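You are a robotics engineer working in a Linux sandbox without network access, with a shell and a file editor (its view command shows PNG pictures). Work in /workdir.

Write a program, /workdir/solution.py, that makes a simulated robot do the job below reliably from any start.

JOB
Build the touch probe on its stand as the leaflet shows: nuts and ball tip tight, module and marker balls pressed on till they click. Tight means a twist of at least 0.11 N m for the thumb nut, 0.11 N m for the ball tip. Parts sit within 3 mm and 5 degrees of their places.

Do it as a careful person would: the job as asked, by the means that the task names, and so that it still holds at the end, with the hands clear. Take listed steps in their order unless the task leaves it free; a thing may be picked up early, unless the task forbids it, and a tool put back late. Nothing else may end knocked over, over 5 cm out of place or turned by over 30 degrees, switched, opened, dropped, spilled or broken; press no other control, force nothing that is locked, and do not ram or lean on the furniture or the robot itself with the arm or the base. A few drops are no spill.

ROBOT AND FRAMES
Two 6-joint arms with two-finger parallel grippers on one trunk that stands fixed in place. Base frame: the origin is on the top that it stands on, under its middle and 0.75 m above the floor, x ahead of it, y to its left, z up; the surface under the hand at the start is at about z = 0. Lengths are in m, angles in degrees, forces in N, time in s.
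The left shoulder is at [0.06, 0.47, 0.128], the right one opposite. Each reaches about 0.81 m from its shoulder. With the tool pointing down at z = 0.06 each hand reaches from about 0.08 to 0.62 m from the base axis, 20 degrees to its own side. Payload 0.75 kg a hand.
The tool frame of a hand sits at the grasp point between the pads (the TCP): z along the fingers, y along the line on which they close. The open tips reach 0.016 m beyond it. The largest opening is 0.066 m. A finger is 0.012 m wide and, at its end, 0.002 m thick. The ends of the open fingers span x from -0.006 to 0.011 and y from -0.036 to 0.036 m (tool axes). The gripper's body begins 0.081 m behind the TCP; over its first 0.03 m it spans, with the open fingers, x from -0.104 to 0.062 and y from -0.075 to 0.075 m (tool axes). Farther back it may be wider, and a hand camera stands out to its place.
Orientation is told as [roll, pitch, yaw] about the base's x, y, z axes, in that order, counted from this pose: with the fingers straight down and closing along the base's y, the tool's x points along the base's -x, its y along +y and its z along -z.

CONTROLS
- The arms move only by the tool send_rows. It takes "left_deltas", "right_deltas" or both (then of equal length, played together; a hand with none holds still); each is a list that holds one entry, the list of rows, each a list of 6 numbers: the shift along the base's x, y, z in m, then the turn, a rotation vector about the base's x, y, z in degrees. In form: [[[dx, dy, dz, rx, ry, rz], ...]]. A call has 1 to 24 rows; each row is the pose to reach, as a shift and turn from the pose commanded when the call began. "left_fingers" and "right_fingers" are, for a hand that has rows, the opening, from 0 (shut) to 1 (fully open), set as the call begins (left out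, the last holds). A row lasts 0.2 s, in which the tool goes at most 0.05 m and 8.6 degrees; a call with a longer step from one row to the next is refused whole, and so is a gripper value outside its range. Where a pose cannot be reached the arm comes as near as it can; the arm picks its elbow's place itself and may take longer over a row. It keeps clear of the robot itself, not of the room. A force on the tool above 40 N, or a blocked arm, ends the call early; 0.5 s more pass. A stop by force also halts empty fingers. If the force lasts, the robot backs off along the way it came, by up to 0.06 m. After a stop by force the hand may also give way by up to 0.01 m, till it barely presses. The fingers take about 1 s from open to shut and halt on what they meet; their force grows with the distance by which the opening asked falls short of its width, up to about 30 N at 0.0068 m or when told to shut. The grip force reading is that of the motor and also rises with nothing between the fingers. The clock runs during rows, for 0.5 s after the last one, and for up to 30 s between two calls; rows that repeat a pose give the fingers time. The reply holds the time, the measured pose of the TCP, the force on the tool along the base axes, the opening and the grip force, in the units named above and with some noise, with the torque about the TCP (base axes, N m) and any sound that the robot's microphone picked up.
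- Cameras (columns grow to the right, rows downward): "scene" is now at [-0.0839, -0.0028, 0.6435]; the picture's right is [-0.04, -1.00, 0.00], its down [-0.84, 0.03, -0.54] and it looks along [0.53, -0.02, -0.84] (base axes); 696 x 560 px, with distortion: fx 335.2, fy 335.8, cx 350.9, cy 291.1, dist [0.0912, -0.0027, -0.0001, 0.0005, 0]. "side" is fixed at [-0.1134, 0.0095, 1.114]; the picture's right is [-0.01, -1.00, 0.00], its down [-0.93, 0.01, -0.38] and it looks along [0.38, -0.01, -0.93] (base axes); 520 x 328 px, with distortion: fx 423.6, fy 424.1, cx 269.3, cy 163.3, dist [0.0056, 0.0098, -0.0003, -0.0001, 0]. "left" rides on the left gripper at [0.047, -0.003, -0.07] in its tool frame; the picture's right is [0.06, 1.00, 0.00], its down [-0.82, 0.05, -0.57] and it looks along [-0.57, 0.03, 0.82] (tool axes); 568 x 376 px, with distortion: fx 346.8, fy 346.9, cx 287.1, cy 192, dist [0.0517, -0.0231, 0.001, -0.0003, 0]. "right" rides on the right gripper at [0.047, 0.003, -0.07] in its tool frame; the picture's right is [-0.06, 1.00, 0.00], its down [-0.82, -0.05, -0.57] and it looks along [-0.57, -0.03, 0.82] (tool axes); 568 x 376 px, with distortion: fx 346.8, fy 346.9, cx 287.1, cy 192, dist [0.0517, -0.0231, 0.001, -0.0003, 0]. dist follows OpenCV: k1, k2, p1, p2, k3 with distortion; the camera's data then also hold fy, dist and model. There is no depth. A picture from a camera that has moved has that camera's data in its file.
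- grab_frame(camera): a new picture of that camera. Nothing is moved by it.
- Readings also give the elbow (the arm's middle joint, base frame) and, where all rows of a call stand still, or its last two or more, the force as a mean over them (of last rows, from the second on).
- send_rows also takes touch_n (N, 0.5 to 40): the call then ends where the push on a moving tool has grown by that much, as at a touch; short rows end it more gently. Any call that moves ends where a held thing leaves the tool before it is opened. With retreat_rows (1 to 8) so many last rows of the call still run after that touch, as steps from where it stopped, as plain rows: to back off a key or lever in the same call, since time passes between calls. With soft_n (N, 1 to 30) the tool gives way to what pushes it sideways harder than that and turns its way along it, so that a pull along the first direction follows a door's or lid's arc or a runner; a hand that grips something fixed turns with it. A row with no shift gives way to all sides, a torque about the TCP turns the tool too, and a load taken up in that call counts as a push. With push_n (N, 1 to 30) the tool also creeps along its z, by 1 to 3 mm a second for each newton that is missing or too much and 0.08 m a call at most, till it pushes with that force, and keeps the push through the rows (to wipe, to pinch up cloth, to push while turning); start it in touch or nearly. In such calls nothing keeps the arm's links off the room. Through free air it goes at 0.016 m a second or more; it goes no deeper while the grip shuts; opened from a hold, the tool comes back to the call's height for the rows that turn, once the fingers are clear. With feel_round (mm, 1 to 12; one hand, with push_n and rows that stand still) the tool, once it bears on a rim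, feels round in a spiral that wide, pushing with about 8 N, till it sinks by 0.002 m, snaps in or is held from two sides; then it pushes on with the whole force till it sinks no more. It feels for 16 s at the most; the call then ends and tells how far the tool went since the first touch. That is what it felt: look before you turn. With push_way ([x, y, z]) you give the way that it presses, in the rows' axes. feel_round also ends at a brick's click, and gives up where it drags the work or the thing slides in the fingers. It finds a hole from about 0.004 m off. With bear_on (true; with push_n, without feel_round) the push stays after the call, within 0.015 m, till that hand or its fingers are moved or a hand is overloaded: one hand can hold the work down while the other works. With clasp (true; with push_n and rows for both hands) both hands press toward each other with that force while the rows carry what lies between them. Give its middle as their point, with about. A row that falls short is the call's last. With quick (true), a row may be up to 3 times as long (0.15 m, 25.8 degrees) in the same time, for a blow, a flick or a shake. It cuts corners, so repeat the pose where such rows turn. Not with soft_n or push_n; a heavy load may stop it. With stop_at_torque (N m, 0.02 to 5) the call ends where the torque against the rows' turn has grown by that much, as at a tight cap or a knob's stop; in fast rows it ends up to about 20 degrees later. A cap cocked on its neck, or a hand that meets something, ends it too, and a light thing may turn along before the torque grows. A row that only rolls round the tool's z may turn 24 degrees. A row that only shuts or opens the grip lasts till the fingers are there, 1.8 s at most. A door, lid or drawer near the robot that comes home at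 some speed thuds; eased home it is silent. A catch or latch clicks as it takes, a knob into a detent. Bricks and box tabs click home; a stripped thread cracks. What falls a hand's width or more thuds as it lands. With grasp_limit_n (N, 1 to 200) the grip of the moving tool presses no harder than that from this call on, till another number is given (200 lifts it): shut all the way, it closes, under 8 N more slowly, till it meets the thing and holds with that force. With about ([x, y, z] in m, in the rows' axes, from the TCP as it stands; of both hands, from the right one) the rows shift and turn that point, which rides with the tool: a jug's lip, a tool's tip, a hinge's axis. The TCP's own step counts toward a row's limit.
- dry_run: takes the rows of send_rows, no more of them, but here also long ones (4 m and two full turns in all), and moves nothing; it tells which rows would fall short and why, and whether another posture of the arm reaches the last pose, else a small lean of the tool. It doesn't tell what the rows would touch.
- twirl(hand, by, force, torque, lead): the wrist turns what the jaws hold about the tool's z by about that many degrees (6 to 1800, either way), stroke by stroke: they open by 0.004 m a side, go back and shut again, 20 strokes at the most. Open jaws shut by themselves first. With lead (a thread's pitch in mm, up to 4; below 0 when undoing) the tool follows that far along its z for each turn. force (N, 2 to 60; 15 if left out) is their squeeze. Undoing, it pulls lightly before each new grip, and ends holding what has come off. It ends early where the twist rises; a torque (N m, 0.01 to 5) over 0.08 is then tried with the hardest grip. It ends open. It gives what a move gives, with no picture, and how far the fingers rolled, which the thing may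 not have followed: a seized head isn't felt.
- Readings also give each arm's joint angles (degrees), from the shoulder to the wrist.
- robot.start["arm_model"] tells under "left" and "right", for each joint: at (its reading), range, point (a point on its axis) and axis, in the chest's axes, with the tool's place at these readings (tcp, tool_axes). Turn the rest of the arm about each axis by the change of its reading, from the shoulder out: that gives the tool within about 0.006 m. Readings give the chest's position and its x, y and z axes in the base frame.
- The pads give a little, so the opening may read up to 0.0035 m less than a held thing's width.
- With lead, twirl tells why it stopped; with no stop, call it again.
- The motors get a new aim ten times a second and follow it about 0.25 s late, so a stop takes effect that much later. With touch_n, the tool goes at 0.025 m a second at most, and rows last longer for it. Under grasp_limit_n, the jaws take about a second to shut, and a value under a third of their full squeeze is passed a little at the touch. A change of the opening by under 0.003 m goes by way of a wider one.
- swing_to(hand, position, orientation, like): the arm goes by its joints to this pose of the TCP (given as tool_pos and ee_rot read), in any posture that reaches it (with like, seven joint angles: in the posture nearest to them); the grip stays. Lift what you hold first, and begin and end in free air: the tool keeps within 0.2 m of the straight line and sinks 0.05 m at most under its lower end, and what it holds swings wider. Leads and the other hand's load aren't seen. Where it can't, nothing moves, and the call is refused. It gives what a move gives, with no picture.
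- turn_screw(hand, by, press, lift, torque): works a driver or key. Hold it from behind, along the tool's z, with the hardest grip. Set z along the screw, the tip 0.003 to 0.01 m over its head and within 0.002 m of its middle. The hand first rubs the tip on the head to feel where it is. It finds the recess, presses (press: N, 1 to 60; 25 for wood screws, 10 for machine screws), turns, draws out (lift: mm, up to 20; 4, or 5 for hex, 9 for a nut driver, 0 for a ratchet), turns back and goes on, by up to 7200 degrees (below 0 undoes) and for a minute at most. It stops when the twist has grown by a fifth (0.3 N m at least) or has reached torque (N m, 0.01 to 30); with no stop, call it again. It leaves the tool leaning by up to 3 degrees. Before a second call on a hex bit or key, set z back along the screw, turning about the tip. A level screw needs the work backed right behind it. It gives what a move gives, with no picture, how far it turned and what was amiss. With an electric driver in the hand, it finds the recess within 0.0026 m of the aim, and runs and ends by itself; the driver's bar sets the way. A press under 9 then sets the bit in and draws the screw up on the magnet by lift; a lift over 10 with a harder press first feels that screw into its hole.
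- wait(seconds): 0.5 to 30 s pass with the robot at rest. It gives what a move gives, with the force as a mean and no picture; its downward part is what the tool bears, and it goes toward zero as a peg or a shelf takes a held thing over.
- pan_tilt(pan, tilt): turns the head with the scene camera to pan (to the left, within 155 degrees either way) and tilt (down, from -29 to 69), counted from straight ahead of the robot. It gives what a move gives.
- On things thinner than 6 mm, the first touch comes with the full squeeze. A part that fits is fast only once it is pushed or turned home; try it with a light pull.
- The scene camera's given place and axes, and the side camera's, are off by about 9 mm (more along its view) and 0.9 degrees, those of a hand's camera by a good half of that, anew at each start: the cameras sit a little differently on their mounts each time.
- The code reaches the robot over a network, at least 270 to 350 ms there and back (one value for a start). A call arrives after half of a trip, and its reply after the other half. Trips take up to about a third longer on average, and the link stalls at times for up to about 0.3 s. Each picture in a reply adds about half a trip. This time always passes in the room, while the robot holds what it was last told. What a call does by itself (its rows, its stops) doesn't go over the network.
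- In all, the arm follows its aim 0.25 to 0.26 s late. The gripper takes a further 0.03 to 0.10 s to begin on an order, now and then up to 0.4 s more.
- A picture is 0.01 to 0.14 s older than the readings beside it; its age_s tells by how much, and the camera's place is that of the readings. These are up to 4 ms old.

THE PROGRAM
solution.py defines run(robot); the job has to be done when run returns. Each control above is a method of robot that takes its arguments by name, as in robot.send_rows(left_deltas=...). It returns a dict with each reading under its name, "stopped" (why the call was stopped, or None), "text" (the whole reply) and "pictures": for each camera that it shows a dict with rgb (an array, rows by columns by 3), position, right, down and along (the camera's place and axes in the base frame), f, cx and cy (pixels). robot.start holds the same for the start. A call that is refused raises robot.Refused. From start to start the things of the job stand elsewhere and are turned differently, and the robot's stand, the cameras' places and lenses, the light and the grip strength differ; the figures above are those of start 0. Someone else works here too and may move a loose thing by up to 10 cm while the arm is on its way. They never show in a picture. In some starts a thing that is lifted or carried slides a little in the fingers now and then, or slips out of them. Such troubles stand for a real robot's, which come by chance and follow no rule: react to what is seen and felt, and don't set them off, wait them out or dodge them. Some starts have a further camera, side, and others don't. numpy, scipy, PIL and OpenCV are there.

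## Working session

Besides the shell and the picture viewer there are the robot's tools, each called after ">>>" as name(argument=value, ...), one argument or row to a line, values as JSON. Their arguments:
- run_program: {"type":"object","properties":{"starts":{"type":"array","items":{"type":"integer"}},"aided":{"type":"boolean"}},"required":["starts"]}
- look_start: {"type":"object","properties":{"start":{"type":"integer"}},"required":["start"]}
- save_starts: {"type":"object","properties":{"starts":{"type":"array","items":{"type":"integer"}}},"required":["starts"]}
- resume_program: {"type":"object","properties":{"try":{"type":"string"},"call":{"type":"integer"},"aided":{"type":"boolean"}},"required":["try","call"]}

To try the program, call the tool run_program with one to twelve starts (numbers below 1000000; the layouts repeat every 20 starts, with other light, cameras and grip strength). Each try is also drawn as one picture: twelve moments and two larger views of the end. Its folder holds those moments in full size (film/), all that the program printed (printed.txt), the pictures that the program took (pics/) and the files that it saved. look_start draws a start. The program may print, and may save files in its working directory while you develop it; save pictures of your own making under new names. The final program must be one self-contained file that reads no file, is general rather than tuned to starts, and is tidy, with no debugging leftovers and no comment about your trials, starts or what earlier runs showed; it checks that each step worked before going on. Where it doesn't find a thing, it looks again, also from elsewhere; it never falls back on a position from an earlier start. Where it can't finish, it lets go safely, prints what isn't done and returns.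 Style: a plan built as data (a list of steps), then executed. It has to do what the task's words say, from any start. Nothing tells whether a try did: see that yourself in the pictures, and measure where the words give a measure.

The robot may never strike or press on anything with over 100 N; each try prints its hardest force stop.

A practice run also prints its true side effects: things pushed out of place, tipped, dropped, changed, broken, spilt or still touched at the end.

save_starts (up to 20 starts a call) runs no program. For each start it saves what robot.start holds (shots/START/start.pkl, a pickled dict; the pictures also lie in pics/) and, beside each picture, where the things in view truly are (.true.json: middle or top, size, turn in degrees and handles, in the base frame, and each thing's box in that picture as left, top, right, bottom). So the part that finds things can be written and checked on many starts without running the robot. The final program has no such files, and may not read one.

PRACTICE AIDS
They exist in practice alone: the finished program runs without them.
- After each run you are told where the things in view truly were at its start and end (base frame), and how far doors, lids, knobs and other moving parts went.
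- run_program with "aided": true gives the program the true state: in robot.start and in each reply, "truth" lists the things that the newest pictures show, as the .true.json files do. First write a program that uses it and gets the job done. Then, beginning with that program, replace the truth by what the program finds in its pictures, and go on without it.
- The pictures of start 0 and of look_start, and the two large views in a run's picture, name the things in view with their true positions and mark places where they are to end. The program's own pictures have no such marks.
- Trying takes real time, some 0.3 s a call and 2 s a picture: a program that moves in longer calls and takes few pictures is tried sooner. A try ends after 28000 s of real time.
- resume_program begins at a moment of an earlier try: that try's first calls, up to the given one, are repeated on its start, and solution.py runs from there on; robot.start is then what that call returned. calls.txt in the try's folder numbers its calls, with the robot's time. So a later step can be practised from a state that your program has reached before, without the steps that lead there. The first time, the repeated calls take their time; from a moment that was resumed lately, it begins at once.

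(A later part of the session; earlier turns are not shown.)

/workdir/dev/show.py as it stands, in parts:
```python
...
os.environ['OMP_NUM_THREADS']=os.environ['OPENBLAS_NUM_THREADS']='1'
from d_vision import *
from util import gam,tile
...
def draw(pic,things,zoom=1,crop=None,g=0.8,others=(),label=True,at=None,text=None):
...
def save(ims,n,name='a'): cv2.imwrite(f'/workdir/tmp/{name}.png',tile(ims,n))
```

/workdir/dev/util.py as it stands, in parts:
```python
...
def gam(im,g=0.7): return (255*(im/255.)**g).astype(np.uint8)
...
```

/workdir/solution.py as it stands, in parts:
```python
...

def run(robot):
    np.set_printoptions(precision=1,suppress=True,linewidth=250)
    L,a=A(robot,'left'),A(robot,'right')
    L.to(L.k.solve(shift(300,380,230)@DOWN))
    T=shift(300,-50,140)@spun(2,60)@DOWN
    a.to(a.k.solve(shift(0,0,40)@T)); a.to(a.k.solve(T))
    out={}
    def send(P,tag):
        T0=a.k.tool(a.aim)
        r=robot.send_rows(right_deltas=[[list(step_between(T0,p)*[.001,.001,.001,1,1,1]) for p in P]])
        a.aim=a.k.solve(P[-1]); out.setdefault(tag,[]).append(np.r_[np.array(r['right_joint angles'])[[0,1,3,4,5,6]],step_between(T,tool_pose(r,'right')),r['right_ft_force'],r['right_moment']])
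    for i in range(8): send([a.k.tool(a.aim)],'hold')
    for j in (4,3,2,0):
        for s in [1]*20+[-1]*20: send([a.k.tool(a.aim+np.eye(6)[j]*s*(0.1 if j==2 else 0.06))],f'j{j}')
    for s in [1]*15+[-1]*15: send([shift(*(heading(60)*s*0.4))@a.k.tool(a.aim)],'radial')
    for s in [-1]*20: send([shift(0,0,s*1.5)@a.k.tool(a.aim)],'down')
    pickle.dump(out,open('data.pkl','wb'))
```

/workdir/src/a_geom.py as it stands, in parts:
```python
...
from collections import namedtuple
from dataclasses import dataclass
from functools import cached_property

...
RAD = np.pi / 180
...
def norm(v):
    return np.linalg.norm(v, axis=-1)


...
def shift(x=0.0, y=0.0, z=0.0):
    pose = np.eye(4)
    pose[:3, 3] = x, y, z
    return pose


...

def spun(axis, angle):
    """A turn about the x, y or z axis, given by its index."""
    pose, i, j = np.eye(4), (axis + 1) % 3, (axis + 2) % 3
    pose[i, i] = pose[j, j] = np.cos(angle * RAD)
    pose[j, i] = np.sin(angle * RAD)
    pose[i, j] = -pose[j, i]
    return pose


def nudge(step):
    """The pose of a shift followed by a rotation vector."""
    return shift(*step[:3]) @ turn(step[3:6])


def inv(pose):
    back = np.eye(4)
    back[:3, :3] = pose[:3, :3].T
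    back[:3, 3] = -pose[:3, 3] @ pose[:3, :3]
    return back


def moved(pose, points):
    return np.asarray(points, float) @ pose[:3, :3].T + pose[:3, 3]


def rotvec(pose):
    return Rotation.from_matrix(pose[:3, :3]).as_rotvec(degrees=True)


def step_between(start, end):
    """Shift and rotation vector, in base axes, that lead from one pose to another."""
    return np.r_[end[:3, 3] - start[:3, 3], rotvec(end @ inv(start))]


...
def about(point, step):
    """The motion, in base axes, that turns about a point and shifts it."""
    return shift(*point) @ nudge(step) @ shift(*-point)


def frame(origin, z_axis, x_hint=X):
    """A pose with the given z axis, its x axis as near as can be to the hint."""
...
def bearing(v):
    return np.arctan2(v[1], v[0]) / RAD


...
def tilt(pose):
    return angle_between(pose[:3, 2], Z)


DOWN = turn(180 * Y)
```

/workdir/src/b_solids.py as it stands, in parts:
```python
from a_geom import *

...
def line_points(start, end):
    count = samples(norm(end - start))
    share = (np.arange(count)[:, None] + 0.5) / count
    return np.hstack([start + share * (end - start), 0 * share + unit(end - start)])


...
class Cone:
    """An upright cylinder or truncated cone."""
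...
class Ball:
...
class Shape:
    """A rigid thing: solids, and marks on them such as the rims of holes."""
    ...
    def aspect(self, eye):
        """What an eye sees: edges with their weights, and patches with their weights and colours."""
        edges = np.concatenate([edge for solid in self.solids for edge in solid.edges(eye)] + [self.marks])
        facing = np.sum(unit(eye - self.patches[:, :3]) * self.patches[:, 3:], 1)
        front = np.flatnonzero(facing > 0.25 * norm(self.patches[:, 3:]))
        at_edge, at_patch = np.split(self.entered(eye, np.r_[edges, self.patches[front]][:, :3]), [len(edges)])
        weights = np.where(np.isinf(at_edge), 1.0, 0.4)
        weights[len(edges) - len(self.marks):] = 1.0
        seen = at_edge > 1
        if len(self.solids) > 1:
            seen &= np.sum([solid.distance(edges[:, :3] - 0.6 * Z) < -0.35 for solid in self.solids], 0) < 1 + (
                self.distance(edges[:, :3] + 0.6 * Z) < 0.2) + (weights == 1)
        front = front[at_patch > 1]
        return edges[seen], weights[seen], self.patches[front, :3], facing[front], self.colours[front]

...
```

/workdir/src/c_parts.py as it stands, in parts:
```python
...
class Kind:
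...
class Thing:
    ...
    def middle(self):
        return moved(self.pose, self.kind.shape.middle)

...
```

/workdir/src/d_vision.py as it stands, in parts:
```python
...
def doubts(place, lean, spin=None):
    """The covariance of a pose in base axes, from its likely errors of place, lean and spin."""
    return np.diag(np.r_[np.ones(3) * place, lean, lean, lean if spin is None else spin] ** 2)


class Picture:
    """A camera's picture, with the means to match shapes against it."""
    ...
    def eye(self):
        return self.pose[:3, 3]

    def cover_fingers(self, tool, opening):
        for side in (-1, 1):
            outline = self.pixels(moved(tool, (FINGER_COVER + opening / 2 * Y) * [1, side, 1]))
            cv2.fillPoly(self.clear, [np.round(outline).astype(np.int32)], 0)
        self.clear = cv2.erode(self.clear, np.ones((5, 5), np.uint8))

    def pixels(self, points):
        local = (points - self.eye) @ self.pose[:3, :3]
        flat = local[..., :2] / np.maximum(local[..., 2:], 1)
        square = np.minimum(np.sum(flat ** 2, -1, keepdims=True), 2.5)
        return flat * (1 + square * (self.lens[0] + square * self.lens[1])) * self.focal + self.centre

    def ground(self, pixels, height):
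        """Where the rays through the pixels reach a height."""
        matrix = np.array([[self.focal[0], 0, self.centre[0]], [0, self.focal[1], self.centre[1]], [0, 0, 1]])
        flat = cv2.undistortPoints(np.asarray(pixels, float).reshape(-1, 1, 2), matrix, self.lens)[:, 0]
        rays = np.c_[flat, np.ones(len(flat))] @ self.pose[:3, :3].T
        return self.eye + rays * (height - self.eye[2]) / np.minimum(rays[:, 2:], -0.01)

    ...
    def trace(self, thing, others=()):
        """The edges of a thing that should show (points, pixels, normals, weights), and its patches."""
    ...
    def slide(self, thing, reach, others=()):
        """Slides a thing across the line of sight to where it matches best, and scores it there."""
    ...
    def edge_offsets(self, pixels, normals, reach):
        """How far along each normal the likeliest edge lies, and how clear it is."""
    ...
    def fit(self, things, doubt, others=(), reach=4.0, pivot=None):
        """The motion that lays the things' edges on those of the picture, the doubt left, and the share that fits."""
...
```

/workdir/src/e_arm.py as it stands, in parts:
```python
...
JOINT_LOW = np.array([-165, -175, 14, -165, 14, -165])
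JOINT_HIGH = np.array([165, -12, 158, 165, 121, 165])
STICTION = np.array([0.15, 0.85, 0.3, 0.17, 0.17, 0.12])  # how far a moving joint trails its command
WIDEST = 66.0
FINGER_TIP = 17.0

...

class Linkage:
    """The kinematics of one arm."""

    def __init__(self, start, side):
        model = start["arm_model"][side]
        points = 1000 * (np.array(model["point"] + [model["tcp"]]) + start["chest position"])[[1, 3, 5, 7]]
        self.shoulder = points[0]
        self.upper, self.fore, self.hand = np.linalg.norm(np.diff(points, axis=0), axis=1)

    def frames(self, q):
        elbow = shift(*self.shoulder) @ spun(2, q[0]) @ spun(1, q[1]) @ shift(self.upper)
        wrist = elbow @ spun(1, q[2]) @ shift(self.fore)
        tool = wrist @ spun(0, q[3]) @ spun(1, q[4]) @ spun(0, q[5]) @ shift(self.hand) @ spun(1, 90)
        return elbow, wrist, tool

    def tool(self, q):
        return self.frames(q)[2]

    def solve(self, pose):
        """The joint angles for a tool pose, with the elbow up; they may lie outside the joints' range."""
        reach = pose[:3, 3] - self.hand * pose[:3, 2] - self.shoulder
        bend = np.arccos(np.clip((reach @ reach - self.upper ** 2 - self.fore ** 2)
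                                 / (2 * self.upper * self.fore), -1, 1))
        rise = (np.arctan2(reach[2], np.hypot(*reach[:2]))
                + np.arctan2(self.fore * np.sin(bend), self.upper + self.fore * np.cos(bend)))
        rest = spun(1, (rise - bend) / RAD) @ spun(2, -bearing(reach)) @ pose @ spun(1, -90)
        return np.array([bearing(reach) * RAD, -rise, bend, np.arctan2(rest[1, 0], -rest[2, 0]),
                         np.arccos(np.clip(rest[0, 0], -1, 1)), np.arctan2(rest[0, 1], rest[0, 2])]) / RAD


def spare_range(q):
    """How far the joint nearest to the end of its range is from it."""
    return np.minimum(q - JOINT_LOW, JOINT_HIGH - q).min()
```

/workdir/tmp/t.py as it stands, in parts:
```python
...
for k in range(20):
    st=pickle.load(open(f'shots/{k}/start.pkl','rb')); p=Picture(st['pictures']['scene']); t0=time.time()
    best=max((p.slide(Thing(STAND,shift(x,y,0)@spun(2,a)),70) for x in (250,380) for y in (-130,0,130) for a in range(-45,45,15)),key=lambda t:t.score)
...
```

View /workdir/tmp/a.png

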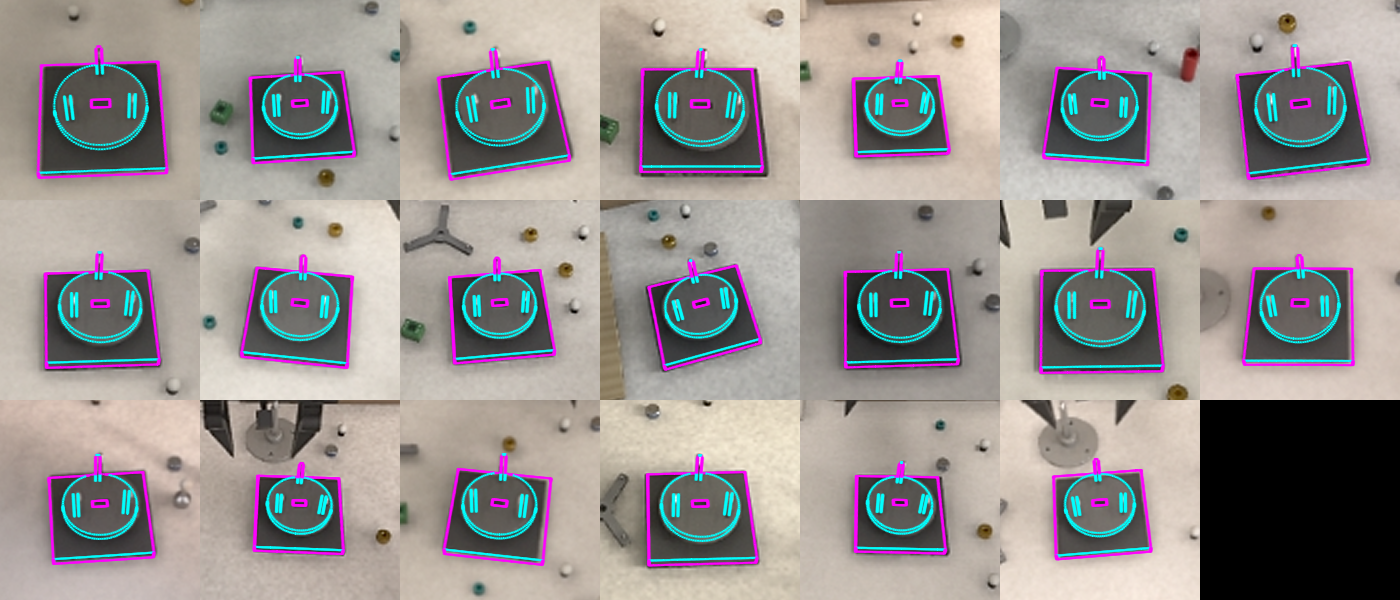

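```bash
cd /workdir && python - <<'E'
s=open('/workdir/src/b_solids.py').read()
a=s.index("        if len(self.solids) > 1:"); b=s.index("        front = front[at_patch")
open('/workdir/src/b_solids.py','w').write(s[:a]+s[b:])
s=open('/workdir/src/e_arm.py').read()
a=s.index("def spun"); b=s.index("class Linkage")
s=s[:a]+s[b:]
s=s.replace("from a_geom import *","from d_vision import *").replace("[0.15, 0.85, 0.3, 0.17, 0.17, 0.12]","[0.08, 0.75, 0.18, 0.08, 0.08, 0.06]")
s+='''

@lru_cache(maxsize=None)
def hand_balls(opening):
    """Balls (centre and radius, in the tool's frame) that fill the hand."""
    finger = []
    for depth, count in ((1.2, 4), (4, 4), (8, 4), (13, 4), (19, 3), (27, 3), (37, 3), (50, 3), (68, 2)):
        radius = 0.9 + 0.175 * min(depth, 58)
        for x in np.linspace(-1.5 - 0.365 * min(depth, 58) + radius, 8.4 + 0.22 * min(depth, 58) - radius, count):
            finger.append([x, opening / 2 + 0.1 * min(depth, 50) + radius, 16.6 - depth, radius])
    rail = [[x, y, -97, 16] for x in (-7, 7) for y in range(-60, 61, 20)]
    cameras = [[49, 0, -74, 14], [35, 0, -92, 10], [-50, 0, -120, 20], [-84, -9, -114, 22], [-84, 9, -114, 22]]
    wrist = [[0, 0, z, 34] for z in (-130, -165, -200)]
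    return np.r_[finger, np.array(finger) * [1, -1, 1, 1], rail, cameras, wrist]


class Arm:
    """One arm with its hand camera. Poses are true ones: the readings as corrected by calibration."""

    def __init__(self, robot, side):
        self.robot, self.side = robot, side
        self.linkage = Linkage(robot.start, side)
        self.read(robot.start)
        self.aim = self.q.copy()
        self.given_mount = inv(self.linkage.tool(self.q)) @ Picture(robot.start["pictures"][side]).pose
        self.set_errors(np.zeros(18))
        self.bias = np.eye(4)
        self.load, self.grip = None, None

    def set_errors(self, errors):
        """Takes the errors of the joints' zeros, of the camera's mount and of the shoulder's place."""
        self.offsets = errors[:6]
        self.mount = self.given_mount @ nudge(errors[6:12])
        self.footing = about(self.linkage.shoulder, errors[12:])

    def tool(self, q):
        return self.bias @ self.footing @ self.linkage.tool(q + self.offsets)

    def solve(self, pose):
        return self.linkage.solve(inv(self.bias @ self.footing) @ pose) - self.offsets

    @property
    def pose(self):
        return self.tool(self.q)

    def balls(self, q, opening):
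        """Balls that fill the hand and the forearm at these joint angles."""
        elbow, wrist, tool = (self.bias @ self.footing @ link for link in self.linkage.frames(q + self.offsets))
        hand = hand_balls(round(opening))
        forearm = np.c_[np.linspace(elbow[:3, 3], wrist[:3, 3], 6)[2:-1], np.full(3, 38)]
        return np.r_[np.c_[moved(tool, hand[:, :3]), hand[:, 3]], forearm]

    def read(self, reply):
        pose = shift(*(1000 * np.array(reply[self.side + "_tool_pos"])))
        pose[:3, :3] = Rotation.from_euler("xyz", reply[self.side + "_ee_rot"], degrees=True).as_matrix()
        self.q = self.linkage.solve(pose @ DOWN)
        self.opening = 1000 * reply[self.side + "_opening"]
        self.reply = reply

    def send(self, aims, opening=None, **options):
        """Plays a list of commanded joint angles as rows; tells whether they all ran."""
        if opening is not None:
            options[self.side + "_fingers"] = float(np.clip(opening / WIDEST, 0, 1))
        for first in range(0, len(aims), 24):
            start, batch = self.linkage.tool(self.aim), aims[first:first + 24]
            rows = [(step_between(start, self.linkage.tool(aim)) * ROW_UNITS).tolist() for aim in batch]
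            self.read(self.robot.send_rows(**{self.side + "_deltas": [rows]}, **options))
            self.aim = self.q.copy() if self.reply["stopped"] else batch[-1]
            if self.reply["stopped"]:
                return False
        return True

    def paced(self, way, pace):
        """Rows along a way through joint angles, with a gentle start and end."""
        fine = np.concatenate([np.linspace(a, b, 12) for a, b in zip(way, way[1:])])
        poses = [self.linkage.tool(q) for q in fine]
        steps = np.array([step_between(a, b) for a, b in zip(poses, poses[1:])])
        length = np.r_[0, np.cumsum(np.maximum(norm(steps[:, :3]) / pace, norm(steps[:, 3:]) / 8) + 1e-9)]
        speeds = np.ones(1)
        while speeds.sum() < length[-1]:
            count = np.arange(len(speeds) + 1)
            speeds = np.minimum(np.minimum(0.4 * (count + 1), 0.3 * (count[::-1] + 0.7)), 1)
        marks = np.cumsum(speeds) * length[-1] / speeds.sum()
        return list(np.array([np.interp(marks, length, joint) for joint in fine.T]).T)

    def move(self, way, opening=None, pace=45.0):
        """Goes through free air by way of the given joint angles, allowing for the joints' friction."""
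        before = self.q if len(way) == 1 else way[-2]
        change = way[-1] - before
        lead = np.where(np.abs(change) > 0.06, np.sign(change) * STICTION, self.aim - self.q)
        finished = self.send(self.paced([self.aim, *way[:-1], way[-1] + np.clip(lead, -STICTION, STICTION)], pace),
                             opening)
        went = self.q - before
        self.aim = self.q + np.where(np.abs(went) > 0.25, np.sign(went) * STICTION,
                                     np.clip(self.aim - self.q, -STICTION, STICTION))
        return finished

    def settle(self, pose, spot=FINGER_TIP * Z, across=1.0, along=1.5, tries=5):
        """Corrects the tool till a spot in its frame is near enough to where the pose puts it."""
        for attempt in range(tries + 1):
            miss = moved(pose, spot) - moved(self.pose, spot)
            if norm(miss[:2]) < across and abs(miss[2]) < along and norm(rotvec(pose @ inv(self.pose))) < 1.2:
                return True
            if attempt < tries:
                goal = self.solve(shift(z=-miss[2]) @ pose if abs(miss[2]) < along / 2 else pose)
                self.move([self.q + 0.85 * (goal - self.q)], pace=12)
        return False

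    def set_fingers(self, opening, **options):
        self.send([self.aim], opening, **options)

    def look(self):
        picture = Picture(self.robot.grab_frame(camera=self.side)["pictures"][self.side])
        picture.arm, picture.q = self, self.linkage.solve(picture.pose @ inv(self.given_mount))
        self.q = picture.q
        picture.pose = self.pose @ self.mount
        picture.cover_fingers(self.pose, self.opening)
        return picture
'''
s=s.replace("FINGER_TIP = 17.0","FINGER_TIP = 16.5\nROW_UNITS = np.array([0.001, 0.001, 0.001, 1, 1, 1])")
open('/workdir/src/e_arm.py','w').write(s)
E
sed -i 's/^from functools import cached_property/from functools import cached_property, lru_cache/' src/a_geom.py
cat > src/f_world.py <<'E'
from e_arm import *

# ---------------------------------------------------------------- the workplace

WORK_DEPTH = 195.0  # the free room behind the stand's middle; other things may stand beyond it
MAST = Kind("mast", Shape([Cone(DARK, 58, 0, 25), Cone(DARK, 25, 25, 700)]))
ARM_BASE = Kind("arm base", Shape([Cone(DARK, 80, 0, 150)]))


def view_pose(point, yaw, lean, spot):
    """The tool pose that has a point at a spot of its frame. A lean above zero makes the camera look steeper."""
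    return shift(*point) @ spun(2, yaw) @ spun(1, lean) @ DOWN @ shift(*-np.asarray(spot, float))


def in_view(distance, up=0.0):
    """The spot in the tool's frame that the hand camera sees so far off, so many degrees above its middle."""
    return np.array([47, 0, -70]) + distance * np.array([-np.sin((35 - up) * RAD), 0, np.cos((35 - up) * RAD)])


class World:
    """What stands where, and how to move among it."""

    def __init__(self, robot):
        self.robot = robot
        self.arms = [Arm(robot, side) for side in ("left", "right")]
        self.fixtures = [Thing(MAST, np.eye(4))] + [Thing(ARM_BASE, shift(*arm.linkage.shoulder[:2]))
                                                    for arm in self.arms]
        self.stand, self.parts, self.boards = None, [], []
        self.busy = set(self.arms)

    def gaps(self, balls, ignore=()):
        """The gap between a set of balls and each thing near them, the table first."""
        gaps = [(balls[:, 2] - balls[:, 3]).min()]
        for thing in self.fixtures + self.boards + self.parts:
            near = balls[norm(balls[:, :3] - thing.middle) - balls[:, 3] < thing.kind.shape.size + 20]
            if len(near) and thing not in ignore:
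                gaps.append((thing.distance(near[:, :3]) - near[:, 3]).min())
        return np.array(gaps)

    def overreach(self, balls):
        """How far the balls that are low enough to meet something reach beyond the work area."""
        low = balls[balls[:, 2] - balls[:, 3] < 270]
        if self.stand is None or not len(low):
            return 0.0
        return max((low[:, 0] + low[:, 3]).max() - self.stand.pose[0, 3] - WORK_DEPTH, 0.0)

    def swept(self, arm, way, opening):
        """The balls of the hand and of its load all along a way."""
        stops = [way[0]] + [q for a, b in zip(way, way[1:])
                            for q in np.linspace(a, b, 2 + int(np.abs(b - a) @ [0.6, 0.6, 0.4, 0.3, 0.3, 0.1]))[1:]]
        balls = [arm.balls(q, opening) for q in stops]
        if arm.load:
            corners = moved(arm.grip, arm.load.kind.shape.corners[::3])
            balls += [np.c_[moved(arm.tool(q), corners), np.zeros(len(corners))] for q in stops]
        return np.concatenate(balls)

    def travel(self, arm, pose, opening=None):
        """Takes the tool to a pose by the lowest way that is clear, after parking the other arm."""
        for other in self.busy - {arm}:
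            self.park(other)
        self.busy = {arm}
        return self.fly(arm, pose, opening)

    def park(self, arm):
        x, y, _ = arm.linkage.shoulder
        self.fly(arm, shift(x + 190, y, 260) @ DOWN)
        self.busy = self.busy - {arm}

    def fly(self, arm, pose, opening=None):
        ends = [arm.q, np.clip(arm.solve(pose), JOINT_LOW, JOINT_HIGH)]
        widest, ignore = max(arm.opening, opening or 0), [arm.load]
        at_ends = np.concatenate([self.swept(arm, [q], widest) for q in ends])
        wanted = min(18, self.gaps(at_ends, ignore).min() - 2)
        heights = [arm.linkage.frames(q)[1][2, 3] for q in ends]
        for height in [0, *np.arange(min(heights) + 40, 480, 40), 480]:
            rise, fall = ([np.clip(arm.solve(shift(z=z) @ arm.tool(q)), JOINT_LOW, JOINT_HIGH)
                           for z in np.linspace(0, max(height - start, 0), 4)[1:] if z > 0]
                          for q, start in zip(ends, heights))
            way = [*rise, *fall[::-1], ends[1]]
            balls = self.swept(arm, [arm.q] + way, widest)
            if self.gaps(balls, ignore).min() >= wanted and self.overreach(balls) <= self.overreach(at_ends) + 8:
                break
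        return arm.move(way, opening)

    def viewpoint(self, arm, point, spot, yaw, lean, opening=WIDEST):
        """The clear and reachable view of a point that is nearest to the wished yaw and lean, or None."""
        options = sorted(itertools.product(range(-180, 180, 20), range(-50, 31, 10)),
                         key=lambda option: abs(option[0]) + 2.5 * abs(option[1] - lean))
        for turned, leaned in options:
            pose = view_pose(point, yaw + turned, leaned, spot)
            q = arm.solve(pose)
            if spare_range(q) > 4:
                balls = arm.balls(q, opening)
                if self.gaps(balls).min() > 14 and self.overreach(balls) <= self.overreach(np.r_[point, 10][None]):
                    return pose
        return None
E
cat > src/g_calibrate.py <<'E'
from f_world import *

# ---------------------------------------------------------------- calibration
# The arms' readings are off by some degrees, so each arm learns its errors from views of the stand.

LIKELY_ERRORS = np.repeat([2.0, 2.0, 4.0, 0.6, 1.5, 0.3], 3)
STAND_VIEWS = (  # distance, yaw from the arm's own direction, lean
    (330, 0, 0), (250, 0, 20), (230, 60, 0), (210, 130, 10), (230, 0, -20), (200, -60, 0), (230, -130, 10), (190, 0, 10))
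FINGER_EDGES = np.array([[[6.9, 0.19, 17.08], [0.0, -0.11, 16.06]], [[8.8, 2.31, 14.1], [14.87, 16.0, -16.45]],
                         [[-2.0, -0.02, 14.4], [-14.6, 3.52, -20.0]]])


def find_stand(world):
    """Finds the stand with the head camera, which is turned elsewhere if it doesn't show it."""
    for head in (None, (0, 55), (25, 50), (-25, 50)):
        if head:
            world.robot.pan_tilt(pan=head[0], tilt=head[1])
        picture = Picture(world.robot.grab_frame(camera="scene")["pictures"]["scene"])
        guesses = itertools.product((200, 330, 460), (-195, -65, 65, 195), range(-40, 50, 10))
        best = max((picture.slide(Thing(STAND, shift(x, y) @ spun(2, yaw)), 70) for x, y, yaw in guesses),
                   key=lambda thing: thing.score)
        best.pose[:3, 3] = picture.ground(picture.pixels(best.pose[:3, 3]), 0)[0]
        if picture.slide(best, 10).score > 0.45:
            world.stand = Thing(STAND, best.pose, built_in=True)
            world.parts.append(world.stand)
            return True
    return False


def sight_stand(picture, stand, slack):
    """The stand's pose as a picture has it, searched within the slack, and the share of its edges that fits."""
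    along, rolls = picture.pose[:3, 2], np.linspace(-1, 1, 7) * slack / 8
    guesses = [picture.slide(Thing(STAND, about(stand.middle, np.r_[depth * along, roll * along]) @ stand.pose), slack)
               for roll in rolls for depth in (-slack / 4, 0, slack / 4)]
    fits = []
    for guess in sorted(guesses, key=lambda thing: -thing.score)[:3]:
        for reach in (8, 4):
            motion, _, share = picture.fit([guess], doubts(15, 5), reach=reach)
            guess.pose = motion @ guess.pose
        fits.append(guess.pose)
    turned = [Thing(STAND, pose @ spun(2, yaw)) for pose in fits for yaw in range(0, 360, 90)]
    fits = [(picture.fit([thing], doubts(5, 2), reach=2.5), thing) for thing in turned]
    (motion, _, share), thing = max(fits, key=lambda fit: fit[0][2])
    return motion @ thing.pose, share


def sight_fingers(arm, pictures):
    """The camera's mount as the fingers' edges tell it, from the mean of some pictures."""
    mean = copy(pictures[0])
    mean.smooth, mean.pose = np.mean([picture.smooth for picture in pictures], 0), arm.mount
    mean.clear = np.ones_like(mean.clear)
    edges = [line_points(*((edge + arm.opening / 2 * Y) * [1, side, 1])) for edge in FINGER_EDGES for side in (-1, 1)]
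    fingers = Thing(Kind("fingers", Shape([Ball(DARK, 1, -200)], edges * 2)), np.eye(4))
    motion, _, share = mean.fit([fingers], doubts(3, 0.15), reach=14, pivot=mean.eye)
    return inv(motion) @ arm.mount if share > 0.6 else None


def adjust(world, sightings, mounts):
    """Sets the arms' errors and the stand's pose so that they agree with all that was seen."""
    first = world.stand.pose

    def misses(values):
        world.stand.pose = shift(*values[:2]) @ first @ spun(2, values[2])
        for arm, errors in zip(world.arms, values[3:].reshape(2, -1)):
            arm.set_errors(errors * LIKELY_ERRORS)
        lifted = shift(z=50)
        seen = [step_between(world.stand.pose @ lifted, arm.tool(q) @ arm.mount @ pose @ lifted)
                for arm, q, pose in sightings]
        seen += [step_between(inv(mount), inv(arm.mount)) * [3, 3, 3, 1, 1, 1] for arm, mount in mounts.items()]
        return np.r_[(np.array(seen) / np.repeat([0.3, 0.12], 3)).ravel(), values[3:]]

    rough = least_squares(misses, np.zeros(39), max_nfev=8).x
    return misses(least_squares(misses, rough, loss="soft_l1", f_scale=1.5, max_nfev=12).x)


def calibrate(world):
    """Learns each arm's errors; tells whether both arms saw the stand well enough."""
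    sightings, mounts = [], {}
    for arm in world.arms:
        pictures, count = [], 0
        for distance, yaw, lean in STAND_VIEWS:
            target = world.stand.pose[:3, 3] + 30 * Z
            yaw += bearing(target - arm.linkage.shoulder)
            pose = world.viewpoint(arm, target, in_view(distance if count else 330, 3), yaw, lean)
            if pose is None:
                continue
            world.travel(arm, pose, WIDEST)
            pictures.append(arm.look())
            seen, share = sight_stand(pictures[-1], world.stand, (70, 30, 30, 16)[min(count, 3)])
            quarter = 90 * round(rotvec(inv(world.stand.pose) @ seen)[2] / 90)
            if not sightings:
                world.stand.pose, quarter = world.stand.pose @ spun(2, quarter), 0
            if share > 0.5 and not quarter:
                count += 1
                sightings.append((arm, arm.q, inv(pictures[-1].pose) @ seen))
                adjust(world, sightings, mounts)
        mount = sight_fingers(arm, pictures)
        if mount is not None:
            mounts[arm] = mount
        if count < 4:
            return False
    adjust(world, sightings, mounts)
    return True
E
sed -i 's/^from dataclasses import dataclass/from copy import copy\nfrom dataclasses import dataclass/' src/a_geom.py
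cat > dev/hooks.py <<'E'


# ---- development hooks
import pickle,time,traceback,sys
np.set_printoptions(precision=2,suppress=True,linewidth=200)
LOG=[]; STATE={}
def note(*a):
    LOG.append(dict(what='note',n=STATE.get('n'),text=' '.join(str(x) for x in a)))
def brief(p): return np.r_[p[:3,3],tilt(p),bearing(p[:3,0])].round(1)
def snap(w): return dict(parts=[(t.kind.name,t.pose.copy(),t.score,t.built_in) for t in w.parts],boards=[(t.kind.name,t.pose.copy()) for t in w.boards],extra=[(t.kind.name,t.pose.copy()) for t in w.fixtures[3:]],
    arms=[dict(offsets=a.offsets,mount=a.mount,given_mount=a.given_mount,footing=a.footing,bias=a.bias,aim=a.aim,linkage=dict(a.linkage.__dict__)) for a in w.arms],busy=[a.side for a in w.busy])
class Spy:
    def __init__(s,robot): s.robot=robot; s.start=robot.start; s.Refused=robot.Refused; STATE['n']=0
    def __getattr__(s,name):
        def call(**k):
            t=time.time(); r=getattr(s.robot,name)(**k); STATE['n']+=1
            if r.get('truth'): STATE['truth']=r['truth']
            LOG.append(dict(what='call',n=STATE['n'],name=name,k=k,dt=time.time()-t,at=time.time(),r={a:b for a,b in r.items() if a!='pictures'},by=[f.name for f in traceback.extract_stack()[-8:-1]]))
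            return r
        return call
_look=Arm.look
def look(s):
    p=_look(s); p.n=STATE['n']
    LOG.append(dict(what='look',n=p.n,side=s.side,png=cv2.imencode('.png',p.rgb)[1],pose=p.pose.copy(),q=p.q,opening=s.opening,tool=s.pose,focal=p.focal,centre=p.centre,lens=p.lens,by=traceback.extract_stack()[-2].name))
    return p
Arm.look=look
def spy_on(name,show):
    f=globals()[name]
    def g(*a,**k):
        r=f(*a,**k); note(name,show(r,*a,**k)); return r
    globals()[name]=g
spy_on('sight_stand',lambda r,p,s,sl:(brief(r[0]),round(r[1],2)))
spy_on('adjust',lambda r,w,s,m:(brief(w.stand.pose),r[:-36].reshape(-1,6).std(0),np.abs(r[-36:]).max().round(1)))
spy_on('sight_fingers',lambda r,a,p:None if r is None else step_between(a.mount,r))
def run(robot):
    t0=time.time(); spy=Spy(robot)
    try: main(spy)
    except Exception: traceback.print_exc(limit=-4,file=sys.stdout)
    finally:
        start={k:v for k,v in robot.start.items() if k!='pictures'}
        pickle.dump(dict(log=LOG,start=start,world=snap(STATE['world']) if 'world' in STATE else None),open('data.pkl','wb'))
        open('notes.txt','w').write(''.join(f"{l['n']} {l['text']}\n" for l in LOG if l['what']=='note'))
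        print('real',round(time.time()-t0),'calls',round(sum(l['dt'] for l in LOG if l['what']=='call')))
_init=World.__init__
def init(s,robot): _init(s,robot); STATE['world']=s
World.__init__=init
E
cat > build.py <<'E'
"""python build.py            -> final program
   python build.py dev/x.py   -> program with development hooks and the main() of that file"""
import sys,glob,re
files=sorted(glob.glob('/workdir/src/*.py'))
text=open(files[0]).read().rstrip()+'\n'
for f in files[1:]: text+='\n\n'+re.sub(r'^from [a-z]_\w+ import \*\n','',open(f).read(),flags=re.M).strip()+'\n'
if sys.argv[1:]:
    text=text.replace('def run(robot):','def main(robot):')+open('/workdir/dev/hooks.py').read()
    for f in sys.argv[1:]: text+='\n'+open(f).read()
open('/workdir/solution.py','w').write(text); compile(text,'solution.py','exec'); print(len(text.split('\n')),'lines')
E
cat > dev/m_survey.py <<'E'
def main(robot):
    w=World(robot)
    for a in w.arms: w.park(a)
    find_stand(w); ok=calibrate(w)
    print(ok,brief(w.stand.pose),LOG[-1]['text'][-70:])
    for arm in w.arms[::-1]:
        s=np.sign(arm.linkage.shoulder[1])
        for x,y,yaw in ((230,50,-80),(460,50,-50),(470,260,-60),(240,260,-100),(240,480,-100),(470,480,-50),(470,500,50),(240,500,90),(240,270,90),(470,270,40),(470,60,-10),(220,70,10)):
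            pose=w.viewpoint(arm,np.array([x,s*y,0.]),in_view(300,3),s*yaw,10)
            if pose is None: note('noview',x,y); continue
            w.travel(arm,pose); arm.look()
E
python build.py dev/m_survey.py; df -h /workdir | tail -1
```

```text
948 lines
/dev/vda        252G  1.7G   80G   3% /
```

>>> run_program(
  starts=[0,1,2],
  aided=true,
)

```text
start 0: the program ran to its end; ended at 182 s after 85 calls; force stops 0; side effects: none; picture: runs/009_start0/film.png
truly, at the start (base frame, m): sensor ring middle [0.361, 0.393, 0.014], turned 42.0 degrees; load cell middle [0.157, -0.05, 0.007], turned 175.0 degrees; load cell middle [0.304, -0.153, 0.007], turned -30.0 degrees; load cell middle [0.232, -0.383, 0.015], turned -109.0 degrees; tool plate middle [0.385, 0.216, 0.054], turned 26.0 degrees; spring bush middle [0.153, -0.199, 0.005], turned -177.0 degrees; spring bush middle [0.23, -0.341, 0.013], turned 76.0 degrees; spring bush middle [0.432, -0.162, 0.005], turned -141.0 degrees; probe stem middle [0.411, -0.445, 0.036], turned 119.0 degrees; marker star middle [0.191, 0.218, 0.015], turned 157.0 degrees; amplifier module middle [0.245, 0.436, 0.02], turned -174.0 degrees; thumb nut middle [0.441, -0.107, 0.008], turned 146.0 degrees; thumb nut middle [0.436, -0.225, 0.016], turned 170.0 degrees; thumb nut middle [0.262, -0.125, 0.008], turned 28.0 degrees; ball tip middle [0.261, -0.456, 0.032], turned 66.0 degrees; marker ball middle [0.199, -0.25, 0.02], turned 104.0 degrees
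truly, at the end (base frame, m): sensor ring middle [0.361, 0.393, 0.014], turned 42.0 degrees; load cell middle [0.157, -0.05, 0.007], turned 175.0 degrees; load cell middle [0.304, -0.153, 0.007], turned -30.0 degrees; load cell middle [0.232, -0.383, 0.015], turned -109.0 degrees; tool plate middle [0.385, 0.216, 0.054], turned 26.0 degrees; spring bush middle [0.153, -0.199, 0.005], turned -177.0 degrees; spring bush middle [0.23, -0.341, 0.013], turned 76.0 degrees; spring bush middle [0.432, -0.162, 0.005], turned -141.0 degrees; probe stem middle [0.411, -0.445, 0.036], turned 119.0 degrees; marker star middle [0.191, 0.218, 0.015], turned 157.0 degrees; amplifier module middle [0.245, 0.436, 0.02], turned -174.0 degrees; thumb nut middle [0.441, -0.107, 0.008], turned 146.0 degrees; thumb nut middle [0.436, -0.225, 0.016], turned 170.0 degrees; thumb nut middle [0.262, -0.125, 0.008], turned 28.0 degrees; ball tip middle [0.261, -0.456, 0.032], turned 66.0 degrees; marker ball middle [0.199, -0.25, 0.02], turned 104.0 degrees
True [279.7  -1.6  -0.    0.    0.1]   0.1]), array([0.77, 1.4 , 1.06, 1.19, 0.56, 0.35]), np.float64(2.4))
real 132 calls 98

start 1: the program ran to its end; ended at 179 s after 85 calls; force stops 0; side effects: none; picture: runs/009_start1/film.png
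truly, at the start (base frame, m): sensor ring middle [0.452, 0.464, 0.012], turned 99.0 degrees; load cell middle [0.207, -0.245, 0.007], turned 116.0 degrees; load cell middle [0.514, -0.171, 0.007], turned 102.0 degrees; load cell middle [0.434, -0.408, 0.015], turned 78.0 degrees; tool plate middle [0.332, 0.167, 0.054], turned -150.0 degrees; spring bush middle [0.289, 0.055, 0.005], turned -85.0 degrees; spring bush middle [0.421, -0.192, 0.005], turned -159.0 degrees; spring bush middle [0.212, -0.434, 0.005], turned -84.0 degrees; probe stem middle [0.197, -0.524, 0.01], turned 121.0 degrees; marker star middle [0.236, 0.336, 0.015], turned 161.0 degrees; amplifier module middle [0.335, 0.054, 0.012], turned -28.0 degrees; thumb nut middle [0.398, -0.503, 0.016], turned 144.0 degrees; thumb nut middle [0.234, -0.072, 0.008], turned 23.0 degrees; thumb nut middle [0.34, -0.556, 0.008], turned -149.0 degrees; ball tip middle [0.589, -0.337, 0.024], turned 88.0 degrees; marker ball middle [0.261, -0.416, 0.02], turned -149.0 degrees
truly, at the end (base frame, m): sensor ring middle [0.452, 0.464, 0.012], turned 99.0 degrees; load cell middle [0.207, -0.245, 0.007], turned 116.0 degrees; load cell middle [0.514, -0.171, 0.007], turned 102.0 degrees; load cell middle [0.434, -0.408, 0.015], turned 78.0 degrees; tool plate middle [0.332, 0.167, 0.054], turned -150.0 degrees; spring bush middle [0.289, 0.055, 0.005], turned -85.0 degrees; spring bush middle [0.421, -0.192, 0.005], turned -159.0 degrees; spring bush middle [0.212, -0.434, 0.005], turned -84.0 degrees; probe stem middle [0.197, -0.524, 0.01], turned 121.0 degrees; marker star middle [0.236, 0.336, 0.015], turned 161.0 degrees; amplifier module middle [0.335, 0.054, 0.012], turned -28.0 degrees; thumb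 nut middle [0.398, -0.503, 0.016], turned 144.0 degrees; thumb nut middle [0.234, -0.072, 0.008], turned 23.0 degrees; thumb nut middle [0.34, -0.556, 0.008], turned -149.0 degrees; ball tip middle [0.589, -0.337, 0.024], turned 88.0 degrees; marker ball middle [0.261, -0.416, 0.02], turned -149.0 degrees
True [326.8 -50.1   0.    0.    0.2]   0.2]), array([0.58, 1.45, 1.1 , 1.44, 0.77, 0.43]), np.float64(2.1))
real 128 calls 96

start 2: the program ran to its end; ended at 182 s after 85 calls; force stops 0; side effects: none; picture: runs/009_start2/film.png
truly, at the start (base frame, m): sensor ring middle [0.368, 0.239, 0.014], turned 7.0 degrees; load cell middle [0.397, -0.49, 0.015], turned 102.0 degrees; load cell middle [0.535, -0.008, 0.007], turned -61.0 degrees; load cell middle [0.488, -0.323, 0.015], turned -8.0 degrees; tool plate middle [0.466, 0.091, 0.046], turned 78.0 degrees; spring bush middle [0.43, -0.234, 0.008], turned -3.0 degrees; spring bush middle [0.468, -0.029, 0.005], turned -154.0 degrees; spring bush middle [0.523, -0.256, 0.005], turned -17.0 degrees; probe stem middle [0.228, -0.289, 0.028], turned 175.0 degrees; marker star middle [0.199, 0.257, 0.011], turned -43.0 degrees; amplifier module middle [0.324, 0.333, 0.02], turned -63.0 degrees; thumb nut middle [0.256, -0.334, 0.016], turned -26.0 degrees; thumb nut middle [0.318, -0.21, 0.008], turned -162.0 degrees; thumb nut middle [0.346, -0.306, 0.016], turned -60.0 degrees; ball tip middle [0.386, -0.399, 0.032], turned 12.0 degrees; marker ball middle [0.294, -0.41, 0.02], turned -179.0 degrees
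truly, at the end (base frame, m): sensor ring middle [0.368, 0.239, 0.014], turned 7.0 degrees; load cell middle [0.397, -0.49, 0.015], turned 102.0 degrees; load cell middle [0.535, -0.008, 0.007], turned -61.0 degrees; load cell middle [0.488, -0.323, 0.015], turned -8.0 degrees; tool plate middle [0.466, 0.091, 0.046], turned 78.0 degrees; spring bush middle [0.43, -0.234, 0.008], turned -3.0 degrees; spring bush middle [0.468, -0.029, 0.005], turned -154.0 degrees; spring bush middle [0.523, -0.256, 0.005], turned -17.0 degrees; probe stem middle [0.228, -0.289, 0.028], turned 175.0 degrees; marker star middle [0.199, 0.257, 0.011], turned -43.0 degrees; amplifier module middle [0.324, 0.333, 0.02], turned -63.0 degrees; thumb nut middle [0.256, -0.334, 0.016], turned -26.0 degrees; thumb nut middle [0.318, -0.21, 0.008], turned -162.0 degrees; thumb nut middle [0.346, -0.306, 0.016], turned -60.0 degrees; ball tip middle [0.386, -0.399, 0.032], turned 12.0 degrees; marker ball middle [0.294, -0.41, 0.02], turned -179.0 degrees
True [324.9 -47.8   0.    0.    0.1]   0.1]), array([0.74, 1.53, 1.07, 0.63, 0.71, 0.35]), np.float64(2.2))
real 134 calls 100
```

```bash
cd /workdir && sed 's/array//g; s/np.float64//g; s/  */ /g' runs/009_start1/notes.txt
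```

```text
5 sight_stand (([331.6, -65.5, 5.7, 1.7, 0.1]), (0.79))
5 adjust (([327. , -54.5, 0. , 0. , 0.1]), ([0., 0., 0., 0., 0., 0.]), (0.6))
7 sight_stand (([326.6, -53.4, -0.2, 0.5, -0.1]), (0.84))
7 adjust (([328.4, -51.6, 0. , 0. , -0. ]), ([0.02, 0.85, 0.28, 1.93, 0.03, 0.81]), (1.1))
9 sight_stand (([324.8, -48.8, -0.4, 0.7, 0. ]), (0.77))
9 adjust (([320.9, -49.9, 0. , 0. , 0. ]), ([0.18, 1.02, 0.41, 1.69, 0.09, 0.48]), (1.3))
11 sight_stand (([320.1, -52. , 1.3, 0.4, -0.1]), (0.87))
11 adjust (([323.4, -51.4, 0. , 0. , -0.6]), ([0.18, 1.12, 0.49, 1.65, 0.48, 0.62]), (1.4))
13 sight_stand (([323.4, -52.1, 0.3, 0.5, -0.8]), (0.73))
13 adjust (([322.6, -51.5, 0. , 0. , -0.6]), ([0.22, 1.31, 0.61, 1.76, 0.69, 0.61]), (1.2))
15 sight_stand (([323.3, -50.8, 0.3, 0.5, -0.6]), (0.83))
15 adjust (([321.9, -51.5, 0. , 0. , -0.5]), ([0.63, 1.5 , 0.84, 2.13, 0.73, 0.68]), (0.9))
17 sight_stand (([322.2, -51.8, 0.7, 0.3, -0.5]), (0.88))
17 adjust (([321.3, -52.2, 0. , 0. , -0.4]), ([0.35, 1.64, 1.04, 2.05, 0.74, 0.57]), (1.0))
19 sight_stand (([320.8, -51.6, 0.5, 0.1, -0.5]), (0.8))
19 adjust (([320.6, -52.4, 0. , 0. , -0.6]), ([0.57, 1.74, 1.13, 2. , 0.66, 0.53]), (1.0))
19 sight_fingers None
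22 sight_stand (([308.1, -33.8, -1.5, 2.1, 3.9]), (0.85))
22 adjust (([331.8, -46.8, 0. , 0. , 0.7]), ([0.56, 1.64, 1.07, 1.87, 0.68, 0.5 ]), (1.1))
24 sight_stand (([332.7, -48.8, 0.5, 0.4, 0.8]), (0.89))
24 adjust (([330.6, -46.9, 0. , 0. , 0.5]), ([0.53, 1.61, 1.02, 1.83, 0.66, 0.5 ]), (1.9))
26 sight_stand (([328.8, -47.8, 0.3, 0.8, 0.5]), (0.9))
26 adjust (([327.6, -48.9, 0. , 0. , 0.2]), ([0.52, 1.53, 0.98, 1.72, 0.65, 0.46]), (2.1))
28 sight_stand (([325. , -48.6, -0.4, 0.2, 0.3]), (0.87))
28 adjust (([326.7, -49.8, 0. , 0. , 0.2]), ([0.69, 1.57, 1.08, 1.63, 0.67, 0.46]), (2.1))
30 sight_stand (([325.7, -50.3, 0.2, 0.1, 0.2]), (0.75))
30 adjust (([326.9, -49.9, 0. , 0. , 0.2]), ([0.64, 1.53, 1.07, 1.56, 0.68, 0.46]), (2.1))
32 sight_stand (([326.7, -49.8, -0.3, 0.2, 0.2]), (0.84))
32 adjust (([327.2, -50. , 0. , 0. , 0.3]), ([0.59, 1.47, 1.11, 1.5 , 0.76, 0.44]), (2.0))
34 sight_stand (([326.9, -50.1, -0.1, 0.1, 0.2]), (0.86))
34 adjust (([327. , -50.1, 0. , 0. , 0.2]), ([0.56, 1.44, 1.08, 1.45, 0.75, 0.45]), (2.0))
36 sight_stand (([327. , -50.7, 0.5, 0.2, 0.2]), (0.92))
36 adjust (([326.8, -50.1, 0. , 0. , 0.2]), ([0.58, 1.45, 1.1 , 1.44, 0.77, 0.43]), (2.1))
36 sight_fingers None
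36 adjust (([326.8, -50.1, 0. , 0. , 0.2]), ([0.58, 1.45, 1.1 , 1.44, 0.77, 0.43]), (2.1))
```

```bash
cd /workdir && sed -i 's/^from d_vision import \*/exec("from "+sorted(glob.glob("\/workdir\/src\/*.py"))[-1].split("\/")[-1][:-3]+" import *")/' dev/show.py && cat >> dev/show.py <<'E'
KINDS={k.name:k for k in list(globals().values()) if isinstance(k,Kind)}
class FakeRobot: pass
def load(run):
    d=pickle.load(open(glob.glob(f'/workdir/runs/{run}')[-1]+'/data.pkl','rb'))
    r=FakeRobot(); r.start=dict(d['start']); r.start['pictures']=pickle.load(open('/workdir/shots/0/start.pkl','rb'))['pictures']
    w=World(r)
    for a,s in zip(w.arms,d['world']['arms']):
        for k in ('offsets','mount','given_mount','footing'): setattr(a,k,s[k])
    w.parts=[Thing(KINDS[n],p,s,b) for n,p,s,b in d['world']['parts']]; w.stand=w.parts[0]
    d['w']=w; d['looks']=[l for l in d['log'] if l['what']=='look']
    return d
def picture(d,l,recal=True):
    a=[a for a in d['w'].arms if a.side==l['side']][0]
    p=Picture(dict(rgb=cv2.imdecode(l['png'],1),f=l['focal'][0],fy=l['focal'][1],cx=l['centre'][0],cy=l['centre'][1],dist=l['lens']),a.tool(l['q'])@a.mount if recal else l['pose'])
    p.tool=a.tool(l['q']) if recal else l['tool']
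    p.cover_fingers(p.tool,l['opening']); p.arm=a; p.q=l['q']; p.n=l['n']; p.opening=l['opening']
    return p
E
cat > tmp/t.py <<'E'
import sys; sys.path.insert(0,'dev')
from show import *
d=load('009_start1'); w=d['w']; P=[picture(d,l) for l in d['looks'] if l['by']=='calibrate']
ims=[]
for i in (10,12,15):
    p=P[i]; m,_,s=p.fit([w.stand],doubts(5,2)); t=Thing(STAND,m@w.stand.pose); tr=p.trace(t); e,c=p.edge_offsets(tr.pixels,tr.normals,2)
    im=cv2.resize(gam(p.rgb[:,:,::-1],.7),None,fx=3,fy=3,interpolation=cv2.INTER_CUBIC)
    for u,n,ee,cc in zip(tr.pixels,tr.normals,e,c):
        f=lambda u:tuple(int(v) for v in np.round(((u+.5)*3-.5)*16))
        cv2.line(im,f(u),f(u+n*ee*8*(cc>0)),(255,0,255) if cc>0 else (0,0,255),1,cv2.LINE_AA,4)
    ims.append(im[150:1000,450:1300])
arm=w.arms[1]; pictures=P[8:]
mean = copy(pictures[0]); mean.smooth, mean.pose = np.mean([picture.smooth for picture in pictures], 0), arm.mount
mean.clear = np.ones_like(mean.clear); mean.rgb=np.clip(mean.smooth*.8,0,255).astype(np.uint8)
edges = [line_points(*((edge + arm.opening / 2 * Y) * [1, side, 1])) for edge in FINGER_EDGES for side in (-1, 1)]
fingers = Thing(Kind("fingers", Shape([Ball(DARK, 1, -200)], edges * 2)), np.eye(4))
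print(mean.trace(fingers).weights)
ims.append(cv2.resize(draw(mean,[fingers],2),(850,850)))
save(ims,2)
E
python tmp/t.py
```

```text
[0.01 0.01 0.01 0.01 0.01 0.01 0.01 0.01 0.01 0.01 0.01 0.01 0.01 0.01 0.01 0.01 0.01 0.01 0.01 0.01 0.01 0.01 0.01 0.01 0.01 0.01 0.01 0.01 0.01 0.01 0.01 0.01 0.01 0.01 0.01 0.01 0.01 0.01 0.01 0.02 0.02 0.02 0.02
 0.02 0.02 0.02 0.02 0.02 0.02 0.01 0.01 0.01 0.01 0.01 0.01 0.01 0.01 0.01 0.01 0.01 0.01 0.01 0.01 0.01 0.02 0.02 0.02 0.02 0.02 0.02 0.02 0.02 0.02 0.02 0.02 0.02 0.02 0.01 0.01 0.01 0.01 0.01 0.01 0.01 0.01 0.01
 0.01 0.01 0.01 0.01 0.01 0.01 0.01 0.01 0.01 0.01 0.01 0.01 0.01 0.01 0.01 0.01 0.01 0.01 0.01 0.01 0.02 0.02 0.02 0.02 0.01 0.01 0.01 0.01 0.01 0.01 0.01 0.01 0.01 0.01 0.01 0.01 0.01 0.01 0.01 0.01 0.01 0.01 0.01
 0.01 0.01 0.01 0.01 0.01 0.01 0.02 0.02 0.02 0.02 0.02 0.02 0.02 0.02 0.01 0.01 0.01 0.01 0.01 0.01 0.01 0.01 0.01 0.01 0.01 0.01 0.01 0.01 0.01 0.01 0.01 0.01 0.01 0.01 0.01 0.01 0.01 0.01 0.01 0.01 0.01 0.01 0.01
 0.01 0.01 0.01 0.01 0.01 0.01 0.01 0.01 0.01 0.01 0.02 0.02 0.02 0.02 0.02 0.02 0.02 0.02 0.02 0.02 0.01 0.01 0.01 0.01 0.01 0.01 0.01 0.01 0.01 0.01 0.01 0.01 0.01 0.01 0.01 0.02 0.02 0.02 0.02 0.02 0.02 0.02 0.02
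 0.02 0.02 0.02 0.02 0.02 0.01 0.01 0.01 0.01 0.01 0.01 0.01 0.01 0.01 0.01 0.01 0.01 0.01 0.01 0.01 0.01 0.01 0.01 0.01 0.01 0.01 0.01 0.01 0.01 0.01 0.01 0.01 0.01 0.01 0.02 0.02 0.02 0.02 0.01 0.01 0.01 0.01 0.01
 0.01 0.01 0.01 0.01 0.01 0.01 0.01 0.01 0.01 0.01 0.01 0.01 0.01 0.01 0.01 0.01 0.01 0.01 0.01 0.01 0.02 0.02 0.02 0.02 0.02 0.02 0.02 0.02]
```

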